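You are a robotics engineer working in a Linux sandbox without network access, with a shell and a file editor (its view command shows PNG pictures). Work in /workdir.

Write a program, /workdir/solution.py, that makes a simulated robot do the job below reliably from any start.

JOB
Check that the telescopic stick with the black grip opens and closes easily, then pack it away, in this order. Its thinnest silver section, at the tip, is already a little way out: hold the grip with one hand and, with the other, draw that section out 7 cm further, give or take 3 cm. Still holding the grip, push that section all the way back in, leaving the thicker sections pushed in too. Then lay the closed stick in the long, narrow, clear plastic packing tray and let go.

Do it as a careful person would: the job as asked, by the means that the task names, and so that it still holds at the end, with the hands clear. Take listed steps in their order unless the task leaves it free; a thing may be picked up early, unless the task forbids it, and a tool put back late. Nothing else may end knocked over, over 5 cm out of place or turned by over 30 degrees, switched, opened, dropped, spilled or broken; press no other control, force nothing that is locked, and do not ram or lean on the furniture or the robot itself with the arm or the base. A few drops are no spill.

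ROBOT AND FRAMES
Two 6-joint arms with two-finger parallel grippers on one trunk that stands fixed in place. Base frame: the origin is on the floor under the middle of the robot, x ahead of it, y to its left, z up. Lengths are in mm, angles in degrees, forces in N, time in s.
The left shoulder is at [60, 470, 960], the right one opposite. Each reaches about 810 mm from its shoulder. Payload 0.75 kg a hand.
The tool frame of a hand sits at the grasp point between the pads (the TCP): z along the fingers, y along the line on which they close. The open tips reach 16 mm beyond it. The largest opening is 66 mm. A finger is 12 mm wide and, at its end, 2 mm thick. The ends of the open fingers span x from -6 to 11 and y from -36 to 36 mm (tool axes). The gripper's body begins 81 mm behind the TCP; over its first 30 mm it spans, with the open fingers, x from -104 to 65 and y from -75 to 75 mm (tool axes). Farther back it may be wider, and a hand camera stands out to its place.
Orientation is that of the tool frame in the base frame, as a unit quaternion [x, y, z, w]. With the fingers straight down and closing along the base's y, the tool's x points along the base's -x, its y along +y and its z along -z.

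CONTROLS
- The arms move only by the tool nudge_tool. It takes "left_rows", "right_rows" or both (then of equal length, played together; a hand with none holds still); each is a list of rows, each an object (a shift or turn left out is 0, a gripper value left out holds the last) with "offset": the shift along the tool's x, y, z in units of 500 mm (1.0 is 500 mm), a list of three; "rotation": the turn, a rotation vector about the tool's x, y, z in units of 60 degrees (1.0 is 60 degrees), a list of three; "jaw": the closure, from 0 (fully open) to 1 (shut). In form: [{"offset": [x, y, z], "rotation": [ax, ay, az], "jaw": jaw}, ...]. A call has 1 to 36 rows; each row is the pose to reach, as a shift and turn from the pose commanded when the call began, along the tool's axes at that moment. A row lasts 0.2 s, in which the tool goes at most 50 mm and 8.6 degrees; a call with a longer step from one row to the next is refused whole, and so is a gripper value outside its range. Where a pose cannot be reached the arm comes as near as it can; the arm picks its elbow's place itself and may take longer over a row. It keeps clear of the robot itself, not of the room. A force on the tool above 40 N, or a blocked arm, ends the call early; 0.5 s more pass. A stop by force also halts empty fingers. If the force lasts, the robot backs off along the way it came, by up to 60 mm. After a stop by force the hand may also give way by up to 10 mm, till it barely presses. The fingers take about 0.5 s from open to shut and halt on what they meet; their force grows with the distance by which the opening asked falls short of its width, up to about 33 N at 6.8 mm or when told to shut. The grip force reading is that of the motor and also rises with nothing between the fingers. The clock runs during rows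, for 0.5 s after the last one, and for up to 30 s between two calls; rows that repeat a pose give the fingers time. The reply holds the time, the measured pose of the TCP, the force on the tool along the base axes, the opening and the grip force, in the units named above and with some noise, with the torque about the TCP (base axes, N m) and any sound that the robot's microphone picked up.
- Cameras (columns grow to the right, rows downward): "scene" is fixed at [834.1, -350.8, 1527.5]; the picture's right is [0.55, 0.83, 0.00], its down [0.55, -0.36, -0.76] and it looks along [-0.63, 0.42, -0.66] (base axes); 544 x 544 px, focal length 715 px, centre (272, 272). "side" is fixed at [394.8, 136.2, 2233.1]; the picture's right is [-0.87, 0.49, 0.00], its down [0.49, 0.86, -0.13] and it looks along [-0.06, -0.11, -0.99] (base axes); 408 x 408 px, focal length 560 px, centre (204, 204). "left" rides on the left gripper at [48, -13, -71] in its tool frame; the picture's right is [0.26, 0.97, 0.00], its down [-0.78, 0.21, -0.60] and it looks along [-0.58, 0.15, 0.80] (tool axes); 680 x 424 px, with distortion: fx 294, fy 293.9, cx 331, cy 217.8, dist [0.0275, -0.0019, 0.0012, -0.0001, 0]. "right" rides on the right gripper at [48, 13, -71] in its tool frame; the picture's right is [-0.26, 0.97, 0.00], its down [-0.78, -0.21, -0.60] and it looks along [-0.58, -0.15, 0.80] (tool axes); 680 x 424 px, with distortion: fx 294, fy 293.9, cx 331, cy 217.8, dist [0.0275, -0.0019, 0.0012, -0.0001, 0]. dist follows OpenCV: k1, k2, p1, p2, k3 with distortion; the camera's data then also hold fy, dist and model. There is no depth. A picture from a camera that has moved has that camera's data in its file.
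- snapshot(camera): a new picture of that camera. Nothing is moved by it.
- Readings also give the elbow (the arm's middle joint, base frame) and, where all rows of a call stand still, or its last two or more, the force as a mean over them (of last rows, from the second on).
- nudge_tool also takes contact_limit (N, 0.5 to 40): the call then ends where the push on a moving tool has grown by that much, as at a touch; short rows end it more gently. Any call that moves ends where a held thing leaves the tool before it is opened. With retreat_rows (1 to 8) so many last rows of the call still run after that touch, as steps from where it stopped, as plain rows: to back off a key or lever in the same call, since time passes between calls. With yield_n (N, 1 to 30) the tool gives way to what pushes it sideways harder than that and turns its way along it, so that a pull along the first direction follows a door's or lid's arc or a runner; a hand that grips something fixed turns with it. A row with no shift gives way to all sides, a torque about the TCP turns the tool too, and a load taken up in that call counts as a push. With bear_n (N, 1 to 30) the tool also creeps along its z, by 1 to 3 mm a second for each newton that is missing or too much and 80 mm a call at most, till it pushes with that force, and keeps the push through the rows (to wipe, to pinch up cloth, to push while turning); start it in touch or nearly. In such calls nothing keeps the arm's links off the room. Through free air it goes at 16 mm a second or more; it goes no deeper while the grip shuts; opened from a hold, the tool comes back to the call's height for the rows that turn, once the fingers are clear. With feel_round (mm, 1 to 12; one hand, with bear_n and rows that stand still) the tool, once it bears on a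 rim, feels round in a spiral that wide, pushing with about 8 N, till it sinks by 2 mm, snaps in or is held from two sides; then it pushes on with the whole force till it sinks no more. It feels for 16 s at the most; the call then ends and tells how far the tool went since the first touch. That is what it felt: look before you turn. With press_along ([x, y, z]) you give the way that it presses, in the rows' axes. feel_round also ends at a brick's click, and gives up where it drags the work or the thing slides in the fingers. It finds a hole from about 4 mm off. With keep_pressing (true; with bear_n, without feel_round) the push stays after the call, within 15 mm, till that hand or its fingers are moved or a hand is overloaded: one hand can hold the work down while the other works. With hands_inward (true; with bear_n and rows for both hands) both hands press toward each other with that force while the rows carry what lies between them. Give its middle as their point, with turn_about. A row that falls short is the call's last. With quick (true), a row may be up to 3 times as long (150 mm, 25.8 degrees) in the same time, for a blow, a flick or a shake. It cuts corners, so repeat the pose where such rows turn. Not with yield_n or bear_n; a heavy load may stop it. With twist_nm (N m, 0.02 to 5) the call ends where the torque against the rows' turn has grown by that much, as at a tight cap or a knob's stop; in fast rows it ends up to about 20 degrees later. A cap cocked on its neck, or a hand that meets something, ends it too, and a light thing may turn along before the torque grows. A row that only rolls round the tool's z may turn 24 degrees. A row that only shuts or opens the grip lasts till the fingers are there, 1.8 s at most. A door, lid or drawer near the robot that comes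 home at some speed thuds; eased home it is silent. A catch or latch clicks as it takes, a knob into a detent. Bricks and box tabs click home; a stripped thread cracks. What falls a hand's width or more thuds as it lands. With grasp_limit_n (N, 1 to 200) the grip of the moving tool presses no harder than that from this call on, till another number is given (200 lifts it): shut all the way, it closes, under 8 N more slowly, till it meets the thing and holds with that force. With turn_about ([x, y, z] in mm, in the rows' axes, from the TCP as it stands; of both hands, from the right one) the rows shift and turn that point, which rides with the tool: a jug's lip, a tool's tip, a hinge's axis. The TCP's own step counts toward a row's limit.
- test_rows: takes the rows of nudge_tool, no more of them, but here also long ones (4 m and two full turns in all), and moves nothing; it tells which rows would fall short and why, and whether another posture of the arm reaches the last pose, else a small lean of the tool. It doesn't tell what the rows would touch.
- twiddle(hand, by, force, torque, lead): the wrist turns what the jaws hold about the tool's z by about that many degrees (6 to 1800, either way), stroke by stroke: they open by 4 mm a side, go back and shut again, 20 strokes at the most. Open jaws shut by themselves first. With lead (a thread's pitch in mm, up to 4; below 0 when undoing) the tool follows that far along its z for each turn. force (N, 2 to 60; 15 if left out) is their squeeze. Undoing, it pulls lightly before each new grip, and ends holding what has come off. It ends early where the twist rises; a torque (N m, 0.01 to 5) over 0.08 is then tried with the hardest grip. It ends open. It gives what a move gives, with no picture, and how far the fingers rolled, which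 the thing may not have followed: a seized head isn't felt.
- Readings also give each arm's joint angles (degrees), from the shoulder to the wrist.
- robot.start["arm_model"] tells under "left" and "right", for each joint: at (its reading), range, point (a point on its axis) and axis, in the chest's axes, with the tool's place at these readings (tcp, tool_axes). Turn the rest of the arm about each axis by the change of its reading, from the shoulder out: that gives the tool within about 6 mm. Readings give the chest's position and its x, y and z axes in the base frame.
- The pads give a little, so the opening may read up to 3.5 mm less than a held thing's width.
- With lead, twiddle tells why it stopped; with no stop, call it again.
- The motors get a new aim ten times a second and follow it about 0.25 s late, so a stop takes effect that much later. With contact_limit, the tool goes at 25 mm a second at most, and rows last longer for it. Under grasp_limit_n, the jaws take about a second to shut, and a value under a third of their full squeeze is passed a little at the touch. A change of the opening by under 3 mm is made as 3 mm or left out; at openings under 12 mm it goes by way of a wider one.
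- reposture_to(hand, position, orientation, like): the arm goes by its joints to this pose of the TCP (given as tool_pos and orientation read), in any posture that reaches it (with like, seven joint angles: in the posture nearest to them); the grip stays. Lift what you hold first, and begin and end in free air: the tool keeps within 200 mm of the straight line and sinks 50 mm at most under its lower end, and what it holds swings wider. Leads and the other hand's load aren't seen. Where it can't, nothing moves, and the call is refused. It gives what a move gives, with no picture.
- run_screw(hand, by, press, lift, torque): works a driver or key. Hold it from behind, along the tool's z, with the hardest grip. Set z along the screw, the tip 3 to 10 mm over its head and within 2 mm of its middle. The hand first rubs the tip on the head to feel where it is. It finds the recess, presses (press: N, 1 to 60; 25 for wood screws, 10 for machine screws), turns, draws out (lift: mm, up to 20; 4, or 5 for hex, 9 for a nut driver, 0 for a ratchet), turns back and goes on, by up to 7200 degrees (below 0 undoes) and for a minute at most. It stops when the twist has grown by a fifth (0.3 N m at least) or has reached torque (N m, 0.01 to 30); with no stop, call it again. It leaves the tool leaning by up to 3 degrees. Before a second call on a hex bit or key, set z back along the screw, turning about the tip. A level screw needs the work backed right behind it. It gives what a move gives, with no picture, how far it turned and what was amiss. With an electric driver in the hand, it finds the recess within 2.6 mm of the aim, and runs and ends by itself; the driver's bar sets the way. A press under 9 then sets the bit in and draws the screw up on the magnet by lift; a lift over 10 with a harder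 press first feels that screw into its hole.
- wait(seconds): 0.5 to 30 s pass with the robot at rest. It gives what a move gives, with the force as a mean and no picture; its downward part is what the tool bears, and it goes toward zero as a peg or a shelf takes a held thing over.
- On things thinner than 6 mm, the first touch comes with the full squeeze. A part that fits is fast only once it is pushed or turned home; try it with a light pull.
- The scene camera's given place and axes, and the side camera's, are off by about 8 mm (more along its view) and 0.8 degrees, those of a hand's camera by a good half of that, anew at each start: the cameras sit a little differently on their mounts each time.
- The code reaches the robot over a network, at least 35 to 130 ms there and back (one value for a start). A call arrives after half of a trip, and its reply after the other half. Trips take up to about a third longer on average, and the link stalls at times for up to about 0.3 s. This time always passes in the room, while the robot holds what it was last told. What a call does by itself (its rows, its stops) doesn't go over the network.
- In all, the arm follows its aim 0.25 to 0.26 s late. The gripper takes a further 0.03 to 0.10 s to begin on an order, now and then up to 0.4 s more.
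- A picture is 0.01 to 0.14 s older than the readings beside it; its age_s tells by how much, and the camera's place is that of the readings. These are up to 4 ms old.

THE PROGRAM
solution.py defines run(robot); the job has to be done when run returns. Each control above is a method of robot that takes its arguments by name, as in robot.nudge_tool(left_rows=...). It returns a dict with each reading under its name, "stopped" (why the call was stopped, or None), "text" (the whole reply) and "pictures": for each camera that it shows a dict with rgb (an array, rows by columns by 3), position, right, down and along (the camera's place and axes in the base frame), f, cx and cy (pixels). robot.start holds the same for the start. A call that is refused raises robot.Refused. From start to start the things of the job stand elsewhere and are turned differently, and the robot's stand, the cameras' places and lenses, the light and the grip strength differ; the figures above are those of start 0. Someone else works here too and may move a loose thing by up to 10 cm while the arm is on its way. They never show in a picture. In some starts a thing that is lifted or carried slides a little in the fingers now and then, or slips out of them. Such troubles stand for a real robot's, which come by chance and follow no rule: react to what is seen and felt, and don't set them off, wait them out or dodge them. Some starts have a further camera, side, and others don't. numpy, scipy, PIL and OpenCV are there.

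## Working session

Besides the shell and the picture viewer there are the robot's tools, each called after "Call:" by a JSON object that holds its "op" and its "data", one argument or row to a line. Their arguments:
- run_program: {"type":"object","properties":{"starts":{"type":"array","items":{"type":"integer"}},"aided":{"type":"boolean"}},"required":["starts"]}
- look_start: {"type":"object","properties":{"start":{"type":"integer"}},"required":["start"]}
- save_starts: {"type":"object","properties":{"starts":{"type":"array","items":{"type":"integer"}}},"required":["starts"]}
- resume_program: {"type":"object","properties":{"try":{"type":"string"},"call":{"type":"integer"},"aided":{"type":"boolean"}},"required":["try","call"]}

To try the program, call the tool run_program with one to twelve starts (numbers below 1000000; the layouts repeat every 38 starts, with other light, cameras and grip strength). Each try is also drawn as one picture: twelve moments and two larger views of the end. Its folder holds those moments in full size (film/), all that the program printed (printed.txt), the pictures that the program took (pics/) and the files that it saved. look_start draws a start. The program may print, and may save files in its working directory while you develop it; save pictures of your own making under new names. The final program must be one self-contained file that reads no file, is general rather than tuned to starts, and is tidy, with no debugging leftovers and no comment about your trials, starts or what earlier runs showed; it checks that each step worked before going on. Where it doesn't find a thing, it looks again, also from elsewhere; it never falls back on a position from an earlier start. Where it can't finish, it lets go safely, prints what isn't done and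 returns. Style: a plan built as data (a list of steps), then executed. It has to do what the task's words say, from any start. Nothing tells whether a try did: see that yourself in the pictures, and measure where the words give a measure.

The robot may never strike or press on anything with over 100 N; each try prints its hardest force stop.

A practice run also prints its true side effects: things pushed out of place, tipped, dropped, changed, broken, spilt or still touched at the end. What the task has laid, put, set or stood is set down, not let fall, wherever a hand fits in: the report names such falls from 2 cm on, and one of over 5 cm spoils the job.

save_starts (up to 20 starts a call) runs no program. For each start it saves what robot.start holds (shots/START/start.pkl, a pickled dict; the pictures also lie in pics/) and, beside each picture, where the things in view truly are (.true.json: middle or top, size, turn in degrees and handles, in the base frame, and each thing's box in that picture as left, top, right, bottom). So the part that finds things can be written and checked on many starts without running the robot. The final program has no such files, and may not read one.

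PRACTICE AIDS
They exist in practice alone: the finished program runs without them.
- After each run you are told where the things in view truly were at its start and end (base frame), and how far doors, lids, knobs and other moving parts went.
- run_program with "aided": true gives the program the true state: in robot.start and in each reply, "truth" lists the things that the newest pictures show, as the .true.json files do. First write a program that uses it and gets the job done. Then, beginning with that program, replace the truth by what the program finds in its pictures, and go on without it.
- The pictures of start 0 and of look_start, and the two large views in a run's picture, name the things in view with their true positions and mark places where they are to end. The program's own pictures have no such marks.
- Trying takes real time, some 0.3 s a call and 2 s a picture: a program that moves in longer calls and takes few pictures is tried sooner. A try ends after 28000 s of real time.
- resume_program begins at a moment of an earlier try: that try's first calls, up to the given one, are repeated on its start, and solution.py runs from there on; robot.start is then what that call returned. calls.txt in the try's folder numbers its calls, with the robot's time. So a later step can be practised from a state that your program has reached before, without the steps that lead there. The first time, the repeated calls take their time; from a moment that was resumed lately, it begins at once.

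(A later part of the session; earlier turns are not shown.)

```bash
cd /workdir && cat src/e_planner.py; cat dev/trace.py dev/load.py dev/build.sh
```

```text
# ---------------------------------------------------------------- choosing holds and places

BITE = 8.0              # how far the fingertips reach past the stick's axis
HOVER = 35.0
CARRY_HEIGHT = TABLE_TOP + 33
DRAW = 70.0
CAP_STATION = 161.0
LOW_ELBOW = 1200.0      # a microphone hangs over the left shoulder: that arm works stretched, with its elbow low
RIGHTMOST_TIP = -330.0


def lying(x, y, yaw, height=TABLE_TOP + GRIP[2]):
    return Pose(np.array([x, y, height]), turn(Z * yaw))


def rolled(pose, roll):
    return Pose(pose.p, pose.R @ turn(X * roll))


@dataclass(frozen=True)
class Hold:
    """A hand across the stick: the left one looks toward the tip, the right one toward the butt."""
    arm: Arm
    station: float
    pitch: float

    def on(self, stick):
        """The hand's pose for a pose of the stick."""
        axes, lean = straddling(0 if self.arm.name == "left" else 180, self.pitch), np.radians(self.pitch)
        behind = FINGERTIP + (5.5 * abs(np.sin(lean)) - BITE) / np.cos(lean)
        return stick @ Pose(self.station * X - behind * axes[:, 2], axes)

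    @property
    def nose(self):
        """How far the hand's body juts out along the stick, the way it looks."""
        lean = np.radians(self.pitch)
        return 104 * np.cos(lean) - (75 if self.pitch > 0 else 135) * np.sin(lean)


def cheapest(options, cost):
    """The option of least cost, with that cost; the cost is infinite where none will do."""
    return min(((option, cost(option)) for option in options), key=lambda pair: pair[1], default=(None, np.inf))


class Planner:
    def __init__(self, body, belief):
        self.left, self.right, self.belief = body.left, body.right, belief
        self.table_edge = None

    def strain(self, arm, *poses):
        """A cost for postures near the joints' limits or with the left elbow high; infinite if out of reach."""
        joints = np.array([self.belief.joints_for(arm, pose) for pose in poses])
        margin = min((joints - JOINT_LOW).min(), (JOINT_HIGH - joints).min())
        if margin < 0:
            return np.inf
        elbow = max(arm.links(q)[0][2] for q in joints) if arm is self.left else 0
        return max(0.0, 8 - margin) + max(0.0, elbow - LOW_ELBOW)

    def gap_to_tray(self, points):
        inside = np.abs(self.belief.place(self.belief.tray).inverse().carry(np.atleast_2d(points))[:, :2])
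        return np.linalg.norm(np.maximum(inside - [TRAY_HALF_LENGTH, TRAY_HALF_WIDTH], 0), axis=1).min()

    def stick_gap(self, stick):
        return self.gap_to_tray(stick.carry(np.outer(np.linspace(STICK_REAR, STICK_FRONT + self.belief.out(), 18), X)))

    def pick_cost(self, hold, stick):
        hand = hold.on(stick)
        cramped = max(0.0, 34 - self.gap_to_tray(stick.carry(hold.station * X)))
        return self.strain(hold.arm, hand, hand.shifted(HOVER * Z)) + 3 * cramped

    def in_tray(self, above=0.0):
        """The pose of the closed stick in the tray, with its tip toward the robot's right."""
        tray = self.belief.place(self.belief.tray)
        along = -np.sign(tray.R[1, 0]) * tray.R[:, 0]
        middle = tray.p - along * (STICK_REAR + STICK_FRONT) / 2
        return lying(middle[0], middle[1], yaw_of(along), TABLE_TOP + RIB_HEIGHT + GRIP[2] + above)

    def roll_in_tray(self, hand_for):
        """The least roll about the stick with which the left hand gets it to the tray, and its cost."""
        low, high = self.in_tray(10), self.in_tray(25)
        return cheapest(range(-12, 49, 4), lambda roll: roll ** 2 / 25 + self.strain(
            self.left, hand_for(rolled(low, roll)), hand_for(rolled(high, roll))))

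    def grips(self):
        """The left hand's holds on the grip that leave room for the other hand, each with its cost at the tray."""
        holds = [Hold(self.left, station, pitch) for station in range(0, -121, -15) for pitch in range(-8, 33, 8)]
        return {hold: self.roll_in_tray(hold.on)[1] + 0.08 * abs(hold.station + 20) + hold.pitch ** 2 / 130
                for hold in holds if hold.station + hold.nose <= 80}

    def direct_grip(self, grips, stick):
        """The best hold on the stick as it lies, and what it costs beyond the best of all."""
        hold, cost = cheapest(grips, lambda hold: grips[hold] + self.pick_cost(hold, stick))
        return hold, cost - min(grips.values())

    def work_place(self, grips, stick):
        """A place between the table's edge and the tray where the left hand gets a good hold."""
        room = min(self.stick_gap(stick) - 3, 25)
        holds = sorted(grips, key=grips.get)[:3]

        def cost(place):
            if min(self.stick_gap(stick.towards(place, share)) for share in (0.25, 0.5, 0.75, 1)) < room:
                return np.inf
            return (min(grips[hold] + self.pick_cost(hold, place) for hold in holds) + 0.02 * stick.gap(place)[0]
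                    + 0.3 * max(0.0, 50 - self.stick_gap(place)) + 0.05 * abs(place.p[0] - self.table_edge - 110)
                    + 0.2 * max(0.0, RIGHTMOST_TIP + STICK_FRONT + self.belief.out() - place.p[1]))

        return cheapest((lying(self.table_edge + inward, y, yaw) for inward in (70, 90, 110, 130, 150)
                         for y in range(-190, 220, 12) for yaw in (-90, -100)), cost)

    def stroke(self, stick, place):
        """The hold that slides the stick farthest toward a place, and how far it gets."""
        holds = [Hold(self.right, station, pitch) for station in (30, 60, 90, 118) for pitch in (8, 20, 32)]
        holds += [Hold(self.left, station, pitch) for station in (-45, -20, 0, 30, 60, 90) for pitch in (-20, -10, 0)]
        distance = stick.gap(place)[0]

        def cost(option):
            hold, share = option
            return (self.pick_cost(hold, stick) + self.pick_cost(hold, stick.towards(place, share))
                    + 0.25 * (1 - share) * distance + 0.04 * abs(hold.station + 20) + hold.pitch ** 2 / 300)

        option, cost = cheapest(((hold, share) for hold in holds if np.isfinite(self.pick_cost(hold, stick))
                                 for share in np.linspace(0.1, 1, 19)), cost)
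        return (option[0], stick.towards(place, option[1])) if np.isfinite(cost) else None

    def presenting(self, grip, hand_for, stick, farthest):
        """Where to hold the stick out, and the right hand's pitch, so that it gets to the cap all the way."""
        def cost(option):
            place, pitch = option
            shut, drawn = Hold(self.right, CAP_STATION, pitch), Hold(self.right, CAP_STATION + farthest, pitch)
            if grip.station + grip.nose + shut.nose + 25 > CAP_STATION:
                return np.inf
            return (self.strain(self.left, hand_for(place)) + 0.03 * stick.gap(place)[0] + 0.1 * stick.gap(place)[1]
                    + self.strain(self.right, shut.on(place), shut.on(place).shifted(HOVER * Z), drawn.on(place))
                    + 0.2 * max(0.0, RIGHTMOST_TIP - drawn.on(place).p[1]) + 0.1 * pitch)

        places = [lying(self.table_edge + inward, stick.p[1] + aside, -90, CARRY_HEIGHT)
                  for inward in range(90, 220, 25) for aside in range(-120, 100, 20)]
        return cheapest(((place, pitch) for place in places for pitch in (16, 24, 32)), cost)

    def watching(self):
        """A pose from which the right hand's camera sees the end of the tray that the tip goes to."""
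        stick = self.in_tray()
        end, along = stick.carry(STICK_FRONT * X), yaw_of(-stick.R[:, 0])

        def pose(option):
            aside, back, pitch = option
            return Pose(end - back * heading(along + aside) + 65 * Z, straddling(along + aside, pitch))

        option, cost = cheapest(((aside, back, pitch) for aside in range(-70, 21, 10) for back in (45, 75, 105, 150, 200)
                                 for pitch in (15, 28)),
                                lambda o: self.strain(self.right, pose(o)) + 0.2 * abs(o[0]) + 0.15 * o[1] + 0.1 * o[2]
                                + 0.2 * max(0.0, RIGHTMOST_TIP - pose(o).p[1]))
        return pose(option) if np.isfinite(cost) else None
import pickle
np.set_printoptions(precision=1,suppress=True,linewidth=200)
class Spy:
    """dev wrapper: logs every call"""
    def __init__(s,robot): s._r=robot; s.start=robot.start; s.Refused=robot.Refused; s.log=[('start',{},robot.start)]; s.last=robot.start
    def __getattr__(s,n):
        f=getattr(s._r,n)
        def call(**k):
            r=f(**k); s.log.append((n,k,r)); s.last=r
            if r['stopped'] or 'out of reach' in r['text']: print('  !!',len(s.log)-1,r['stopped'],[l for l in r['text'].split('\n') if 'reach' in l])
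            return r
        return call
    def save(s): pickle.dump(s.log,open('log.pkl','wb'))
def truth(rep,name):
    t=rep['truth']
    for x in (t if isinstance(t,list) else t['things']):
        if x['name']==name: return x
import sys,pickle,glob,os,time,json
for _f in sorted(glob.glob('/workdir/src/*.py')): exec(compile(open(_f).read(),_f,'exec'))
np.set_printoptions(precision=1,suppress=True,linewidth=200)
def truth(rep,name):
    t=rep['truth']
    for x in (t if isinstance(t,list) else t['things']):
        if x['name']==name: return x
LAY={l[0]:l for l in pickle.load(open('/workdir/dev/layouts.pkl','rb'))}
def shot(n): return pickle.load(open(f'/workdir/shots/{n}/start.pkl','rb'))
class Fake:
    def __init__(s,st): s.start=st
def setup(st):
    b=Body(Fake(st)); return b,Belief(b,st)
def draw(bel,view,rgb,things,state=None,sc=2,mask=False):
    im=cv2.resize(np.ascontiguousarray(rgb[...,::-1]),None,fx=sc,fy=sc,interpolation=cv2.INTER_CUBIC)
    for th in things:
        st=bel.state if state is None else state
        rel=bel.eye(view,st).inverse()@bel.place(th,st); out=bel.out(st)*(th is bel.stick)
        maps=bel.maps(view,th)
        if mask: m=cv2.resize(np.isnan(maps[0]).astype(np.uint8),None,fx=sc,fy=sc,interpolation=0)>0; im[m]=im[m]*.7+np.array([60,0,0])
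        t=Tracing(view,maps,th.outline,lambda u:(rel,out),np.zeros(1)); off,vis=t.edges(2.5)
        for p,n,o,v in zip(t.pixels[0],t.normal,off,vis):
            if abs(p).max()>3000: continue
            c=(0,255,0) if abs(o)<1.3 else (0,0,255) if v else (255,255,0); tg=np.array([n[1],-n[0]])*1.5
            cv2.line(im,tuple((((p-tg+.5)*sc-.5)*16).astype(int)),tuple((((p+tg+.5)*sc-.5)*16).astype(int)),c,1,cv2.LINE_AA,4)
    return im
def sheet(ims,cols,out='/tmp/m.png'):
    w=max(i.shape[1] for i in ims);h=max(i.shape[0] for i in ims); M=np.zeros((h*-(-len(ims)//cols),w*cols,3),np.uint8)
    for k,i in enumerate(ims): M[k//cols*h:][:i.shape[0],k%cols*w:][:,:i.shape[1]]=i
    cv2.imwrite(out,M)
def show(m): return f"{'OK ' if m.good else 'BAD'} sh{m.share():.2f} c{m.contrast:.2f} s{m.surprise:.1f} "+' '.join(f'{k}:{a}/{n}' for k,(a,n) in m.parts.items() if n)
def fingers(arm): return Thing("fingers", lambda eye, out: finger_outline(arm.width), 0, Pose(np.zeros(3), np.eye(3)), arm)
def replay(run):
    """yields (index, body, belief, view, rgb, reply) for each snapshot"""
    log=pickle.load(open(run+'/log.pkl','rb')); b,bel=setup(log[0][-1])
    for i,e in enumerate(log[1:],1):
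        r=e[-1]
        if 'left_tool_pos' in r:
            for a in b.arms: a.read(r)
        for c,p in r.get('pictures',{}).items(): yield i,b,bel,View(c,p),p['rgb'],r
#!/bin/bash
# usage: dev/build.sh [extra files]   (no extras = final program)
cd /workdir
cat src/*.py "$@" > solution.py && python3 -m py_compile solution.py && wc -l solution.py
```

```bash
cd /workdir && cat dev/plans.py dev/kin.py dev/e4.py dev/e5.py; ls runs; python3 dev/plans.py 2>&1 | cut -c1-220
```

```text
exec(open('/workdir/dev/load.py').read())
sys.path.insert(0,'/workdir/dev'); import kin
def one(n,dS=(0,0),dT=(0,0)):
    _,S0,T,yaw,_=LAY[n]; st=shot(n); b,bel=setup(st); pl=Planner(b,bel); t=time.time()
    v=View('scene',st['pictures']['scene']); pl.table_edge=table_edge(v,bel.eye(v),np.array(S0))
    bel.put(bel.tray,lying(T[0]+dT[0],T[1]+dT[1],yaw,930),0,np.zeros(6)); stick=lying(S0[0]+dS[0],S0[1]+dS[1],-101); bel.state[5]=35
    mic=lambda *ps: min(kin.clear(bel.joints_for(b.left,p),S0)[0] for p in ps)
    line=f'{n:2d} S{S0[0]:.0f},{S0[1]:.0f} edge{pl.table_edge-S0[0]:.0f}'; grips=pl.grips(); cl=[]
    for k in range(4):
        hold,extra=pl.direct_grip(grips,stick)
        if extra<10: break
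        place,c=pl.work_place(grips,stick); s=pl.stroke(stick,place) if np.isfinite(c) else None
        if s is None: line+=' NOSTROKE'; break
        h,to=s; line+=f' [{h.arm.name[0]} {h.station},{h.pitch}->{to.p[0]-S0[0]:.0f},{to.p[1]:.0f}]'
        if h.arm is b.left: cl.append(mic(h.on(stick),h.on(stick).shifted(45*Z),h.on(to)))
        stick=to
    roll,c=pl.roll_in_tray(hold.on); (place,pitch),c2=pl.presenting(hold,hold.on,stick,105)
    cl+=[mic(hold.on(stick),hold.on(stick).shifted(45*Z)),mic(hold.on(place)),mic(hold.on(rolled(pl.in_tray(10),roll)),hold.on(rolled(pl.in_tray(60),roll)))]
    w=pl.watching()
    print(line,f'grip {hold.station},{hold.pitch} x{extra:.0f} roll{roll} c{c:.0f} show {place.p[0]-S0[0]:.0f},{place.p[1]:.0f} p{pitch} c{c2:.0f} watch',w and (w.p[:2].round().tolist(),round(yaw_of(-w.R[:,0]))),'mic',cl,f'{time.time()-t:.0f}s')
if __name__=='__main__':
    for n in (map(int,sys.argv[1:]) if sys.argv[1:] else LAY): one(n)
import numpy as np
from scipy.spatial.transform import Rotation as Rot
def rot(ax,deg): return Rot.from_euler(ax,deg,degrees=True).as_matrix()
TOOL=np.array([[0,0,1.],[0,1,0],[-1,0,0]])
UP,OFF,FORE,HAND=300.,59.55,300.,200.
L1=np.hypot(UP,OFF); BEND=np.degrees(np.arctan2(OFF,UP))
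SH={'left':np.array([60,470,960.]),'right':np.array([60,-470,960.])}; SG={'left':-1,'right':1}
def frames(h,q):
    s=SG[h]; A=rot('z',s*q[0]); B=A@rot('y',q[1]); corner=SH[h]+B@[0,0,UP]; el=corner+B@[OFF,0,0]
    C=A@rot('y',q[1]+q[2]-90); wr=el+C[:,0]*FORE; D=C@rot('x',s*q[3]); E=D@rot('y',q[4]); F=E@rot('x',s*q[5])
    return dict(B=B,corner=corner,el=el,C=C,D=D,wr=wr,E=E,R=F@TOOL,p=wr+F[:,0]*HAND)
def fk(h,q): f=frames(h,q); return f['p'],f['R']
def ik(h,p,R):
    s=SG[h]; w=p-R[:,2]*HAND-SH[h]; d=np.linalg.norm(w)
    if d>L1+FORE-.01: return None
    el=np.degrees(np.arctan2(w[2],np.hypot(*w[:2])))
    a=np.degrees(np.arccos((L1**2+d*d-FORE**2)/(2*L1*d))); b=np.degrees(np.arccos((FORE**2+d*d-L1**2)/(2*FORE*d)))
    q1=s*np.degrees(np.arctan2(w[1],w[0])); q2=90-BEND-el-a; q3=90-q2-(el-b)
    M=(rot('z',s*q1)@rot('y',q2+q3-90)).T@R@TOOL.T
    e=Rot.from_matrix(M).as_euler('XYX',degrees=True)
    return np.array([q1,q2,q3,s*e[0],e[1],s*e[2]])
def box(o,R,lo,hi,step=10):
    ax=[np.linspace(a,b,max(2,int((b-a)/step)+1)) for a,b in zip(lo,hi)]
    P=np.stack(np.meshgrid(*ax,indexing='ij'),-1); m=np.ones(P.shape[:3],bool); m[1:-1,1:-1,1:-1]=False
    return o+P[m]@R.T
def cloud(h,q):
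    f=frames(h,q)
    return dict(upper=np.vstack([box(SH[h],f['B'],(-17,-17,0),(17,17,300)),box(f['corner'],f['B'],(-18,-25,-25),(20,25,18)),box(f['corner'],f['B'],(20,-44,-20),(75,44,18))]),
      fore=np.vstack([box(f['el'],f['C'],(-15,-49,-17),(45,49,17)),box(f['el'],f['C'],(45,-30,-17),(65,30,17)),box(f['el'],f['C'],(60,-16,-16),(150,16,16)),box(f['el'],f['C'],(140,-20,-48),(200,20,20)),box(f['el'],f['D'],(200,-27,-20),(316,27,20))]),
      wrist=box(f['wr'],f['E'],(-15,-28,-20),(75,28,42)),
      hand=np.vstack([box(f['p'],f['R'],(-22,-75,-130),(22,75,-75)),box(f['p'],f['R'],(-104,-22,-135),(-20,22,-75)),box(f['p'],f['R'],(31,-30,-88),(65,30,-54)),box(f['p'],f['R'],(-10,-40,-75),(12,40,16))]))
MIC=[((-212,241,1305),(-202,249,1293),38,'foam'),((-180,266,1266),(-140,297,1217),26,'body'),((-140,297,1217),(-127,307,1201),20,'body'),((-121,312,1194),(-106,324,1175),6,'plug'),
 ((-106,324,1175),(-87,341,1155),3,'lead'),((-87,341,1155),(-90,380,1150),3,'lead'),((-90,380,1150),(-108,440,1205),6,'lead'),((-108,440,1205),(-99,491,1327),6,'lead'),
 ((-167,296,1285),(-151,411,1368),16,'bracket'),((-151,411,1368),(163,905,1310),24,'boom')]
def clear(q,S,h='left'):
    best=(1e9,None,None); o=np.array([S[0],S[1],0.])
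    for part,P in cloud(h,q).items():
        for a,b,r,n in MIC:
            a=np.array(a)+o;b=np.array(b)+o; t=np.clip((P-a)@(b-a)/((b-a)@(b-a)),0,1)
            d=np.linalg.norm(P-a-t[:,None]*(b-a),axis=1).min()-r
            if d<best[0]: best=(round(d),part,n)
    return best
def hold_rot(u,pitch,roll):
    """u: horizontal unit vector along which tool -x looks; roll about u"""
    yaw=np.degrees(np.arctan2(u[1],u[0]))
    return rot('z',yaw)@rot('x',roll)@rot('y',-pitch)@np.diag([-1.,1,-1])
RIGHT_READY=(20,0,92,19,81,-72); LEFT_READY=(57,38,42,0,92,-33)
def run(robot):
    robot=Spy(robot)
    try:
        b=Body(robot); L,R=b.left,b.right
        S=np.array(truth(robot.start,'telescopic stick')['centre']); tr=truth(robot.start,'clear packing tray'); T=np.array(tr['centre']); tu=heading(tr['yaw']); tu*=np.sign(tu[1])
        u=np.array([-0.19,-0.9818,0])
        b.swing(R,[RIGHT_READY]); b.swing(L,[LEFT_READY])
        b.measure_play(); print('play',L.play,R.play)
        for c in ('scene','side','left','right'): robot.snapshot(camera=c)
        for d in ((20,0,0),(0,0,-10),(0,0,3),(0,5,0),(-3,0,0),(0,0,20),(0,0,-20)):
            for a in (L,R):
                P=a.pose.shifted(np.array(d,float)); b.glide({a:P}); print(a.name,d,a.pose.p-P.p,np.round(a.pose.gap(P)[1],2))
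        def shot(a,P,tag):
            if a.margin(P)<0: print(tag,'unreachable'); return
            b.glide({a:P}); robot.snapshot(camera=a.name); print(tag,len(robot.log)-1,a.pose.p-P.p,a.joints)
        for a_,h,pitch in ((-60,70,0),(-60,40,0),(-20,40,-15),(10,40,0),(-120,50,-20)):
            shot(L,Pose(S-u*a_+Z*h,straddling(u,pitch)),f'L{a_},{h},{pitch}')
        b.swing(L,[(95,38,42,0,92,-33)])
        for a_,h,pitch in ((-230,70,20),(-197,45,20),(-197,30,0),(-240,40,-10),(-170,45,-20),(-90,50,-15),(-20,50,-10),(60,50,0)):
            shot(R,Pose(S-u*a_+Z*h,straddling(-u,pitch)),f'R{a_},{h},{pitch}')
        for a_,h,pitch in ((-220,70,20),(-200,60,0),(-170,50,-20),(-120,90,-10),(-60,60,-10),(0,60,0),(60,60,10),(100,50,20)):
            shot(R,Pose(T+tu*a_+Z*h,straddling(tu,pitch)),f'T{a_},{h},{pitch}')
        print('t',robot.log[-2][2]['time_s'])
    finally: robot.save()
RIGHT_READY=(20,0,92,19,81,-72); LEFT_READY=(57,38,42,0,92,-33)
def run(robot):
    robot=Spy(robot)
    try:
        b=Body(robot); L,R=b.left,b.right
        b.swing(R,[RIGHT_READY]); b.swing(L,[LEFT_READY])
        S=np.array(truth(robot.start,'telescopic stick')['centre'])
        b.glide({R:Pose(np.array([S[0]+10,-280,1000.]),straddling(Y,10)),L:Pose(np.array([460,90,990.]),straddling(-Y,0))})
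        for w in (66,50,34,20):
            for a in (L,R):
                if w<66: b.jaws(a,w)
                robot.snapshot(camera=a.name)
    finally: robot.save()
003_start8
004_start26
005_start29
006_start21
006_start28
007_start2
007_start24
008_start11
008_start20
008_start23
008_start25
008_start30
008_start31
 0 S406,138 edge-92 [r 90,20->-2,-22] grip -30,16 x0 roll0 c0 show -2,-22 p16 c2 watch ([511.0, -197.0], 96) mic [43, 43, 57] 1s
 1 S406,188 edge-104 [r 90,32->6,-70] grip -120,16 x0 roll4 c1 show 61,-50 p16 c4 watch ([572.0, -234.0], 96) mic [63, 59, 80] 1s
 2 S456,88 edge-92 [r 30,32->18,-34] grip -120,32 x0 roll28 c31 show 48,-54 p16 c4 watch ([605.0, -292.0], 88) mic [16, 22, 38] 1s
 4 S456,188 edge-92 [r 118,32->18,2] grip -105,24 x0 roll12 c6 show 48,-18 p16 c4 watch ([600.0, -127.0], 51) mic [47, 55, 51] 1s
 5 S456,188 edge-84 [r 118,32->26,14] grip -105,24 x0 roll8 c3 show 56,-6 p16 c4 watch ([583.0, -138.0], 68) mic [44, 52, 56] 1s
 6 S456,238 edge-104 [l -20,0->4,73] [r 30,32->6,2] grip -75,24 x0 roll8 c3 show 36,2 p16 c4 watch ([571.0, -194.0], 90) mic [40, 89, 88, 115] 1s
 7 S456,238 edge-120 [l -45,0->-8,37] grip -15,24 x6 roll12 c6 show 20,37 p16 c4 watch ([596.0, -136.0], 53) mic [32, 93, 98, 117] 1s
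 8 S456,189 edge-104 [r 118,32->6,38] grip -30,16 x0 roll4 c1 show 11,38 p16 c2 watch ([538.0, -131.0], 89) mic [66, 68, 76] 1s
10 S456,188 edge-88 [r 118,32->22,62] grip -30,24 x0 roll8 c3 show 52,42 p16 c4 watch ([569.0, -80.0], 52) mic [50, 69, 51] 1s
11 S456,89 edge-104 [r 30,32->6,-34] grip -120,24 x0 roll24 c25 show 36,-54 p16 c4 watch ([519.0, -243.0], 75) mic [22, 32, 33] 1s
12 S406,138 edge-116 [r 90,20->-6,-94] grip -105,24 x0 roll8 c3 show 74,-54 p16 c5 watch ([555.0, -217.0], 87) mic [37, 29, 38] 1s
13 S456,189 edge-108 [r 118,32->2,50] grip -30,16 x0 roll4 c1 show 7,30 p16 c4 watch ([573.0, -91.0], 58) mic [64, 72, 65] 1s
14 S456,188 edge-112 [r 118,32->-2,38] grip -45,16 x0 roll12 c6 show 3,18 p16 c4 watch ([559.0, -68.0], 54) mic [61, 67, 59] 1s
16 S456,188 edge-112 [r 118,32->-2,26] grip -60,16 x0 roll4 c1 show 3,6 p16 c4 watch ([584.0, -129.0], 60) mic [60, 65, 72] 1s
17 S506,238 edge-68 [l 0,-20->19,218] [l 0,0->36,200] grip -45,24 x4 roll16 c10 show 22,80 p32 c8 watch ([580.0, -121.0], 66) mic [104, 89, 61, 92, 105] 1s
19 S456,138 edge-100 [r 118,20->10,2] grip -75,24 x0 roll8 c3 show 40,2 p16 c4 watch ([590.0, -151.0], 72) mic [41, 41, 37] 1s
20 S456,138 edge-108 [r 118,20->2,-22] grip -90,24 x0 roll12 c6 show 32,-22 p16 c4 watch ([584.0, -159.0], 77) mic [43, 41, 35] 1s
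21 S456,188 edge-96 [r 118,32->14,26] grip -45,16 x0 roll4 c1 show 19,26 p16 c2 watch ([569.0, -149.0], 78) mic [67, 70, 80] 1s
22 S506,238 edge-128 [l 0,-20->-4,182] [l 0,0->-9,132] [r 118,32->-18,14] grip -120,24 x0 roll8 c3 show 12,-6 p16 c4 watch ([593.0, -105.0], 45) mic [104, 99, 89, 95, 78] 2s
23 S456,139 edge-100 [r 118,20->10,2] grip -105,16 x0 roll8 c3 show 40,2 p16 c4 watch ([576.0, -214.0], 93) mic [40, 40, 54] 1s
24 S456,88 edge-92 [l -45,0->-2,42] grip -30,16 x2 roll8 c3 show -2,22 p16 c3 watch ([545.0, -177.0], 93) mic [34, 34, 42, 45] 1s
25 S456,138 edge-100 [r 118,20->10,-10] grip -105,24 x0 roll20 c16 show 40,-30 p16 c4 watch ([535.0, -169.0], 75) mic [36, 42, 34] 1s
26 S506,188 edge-84 [l 0,0->10,162] [l -45,0->19,140] grip -120,24 x8 roll24 c23 show 31,40 p24 c7 watch ([612.0, -185.0], 66) mic [71, 70, 27, 61, 85] 1s
28 S356,188 edge-124 [r 60,32->-14,-10] grip -30,0 x0 roll-4 c1 show -9,-10 p32 c4 watch ([461.0, -67.0], 84) mic [93, 96, 53] 1s
29 S506,188 edge-104 [l 0,0->10,157] [l -45,0->17,138] grip -105,24 x9 roll24 c24 show 36,38 p24 c7 watch ([620.0, -180.0], 60) mic [71, 72, 32, 66, 77] 1s
30 S456,88 edge-100 [r 30,32->10,2] grip -75,24 x0 roll8 c3 show 40,2 p16 c4 watch ([583.0, -182.0], 82) mic [26, 26, 31] 1s
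31 S456,138 edge-80 [r 118,20->30,-58] grip -105,32 x0 roll4 c1 show 35,-58 p16 c2 watch ([615.0, -267.0], 73) mic [39, 41, 63] 1s
32 S456,138 edge-116 [r 118,20->-6,-10] grip -75,24 x0 roll4 c1 show 24,-10 p16 c4 watch ([598.0, -192.0], 72) mic [40, 40, 48] 1s
33 S506,238 edge-100 [l 0,-20->28,227] grip -120,32 x10 roll8 c3 show 15,107 p32 c37 watch ([605.0, -160.0], 54) mic [104, 27, 49, 85] 1s
34 S456,138 edge-116 [r 118,20->-6,38] grip -30,16 x0 roll8 c3 show -1,18 p16 c4 watch ([540.0, -124.0], 85) mic [46, 52, 48] 1s
35 S406,238 edge-116 [r 118,32->-6,50] grip -45,-8 x0 roll-4 c1 show -1,50 p32 c4 watch ([525.0, -38.0], 63) mic [114, 117, 85] 1s
36 S456,89 edge-104 [r 30,32->6,-10] grip -90,24 x0 roll8 c3 show 36,-10 p16 c4 watch ([600.0, -183.0], 66) mic [23, 22, 30] 1s
37 S456,189 edge-104 [r 118,32->6,14] grip -90,16 x0 roll4 c1 show 36,14 p16 c4 watch ([574.0, -159.0], 74) mic [56, 56, 74] 1s
39 S406,189 edge-92 [r 90,32->18,-58] grip -120,16 x0 roll4 c1 show 48,-58 p16 c4 watch ([572.0, -234.0], 96) mic [61, 57, 81] 1s
```

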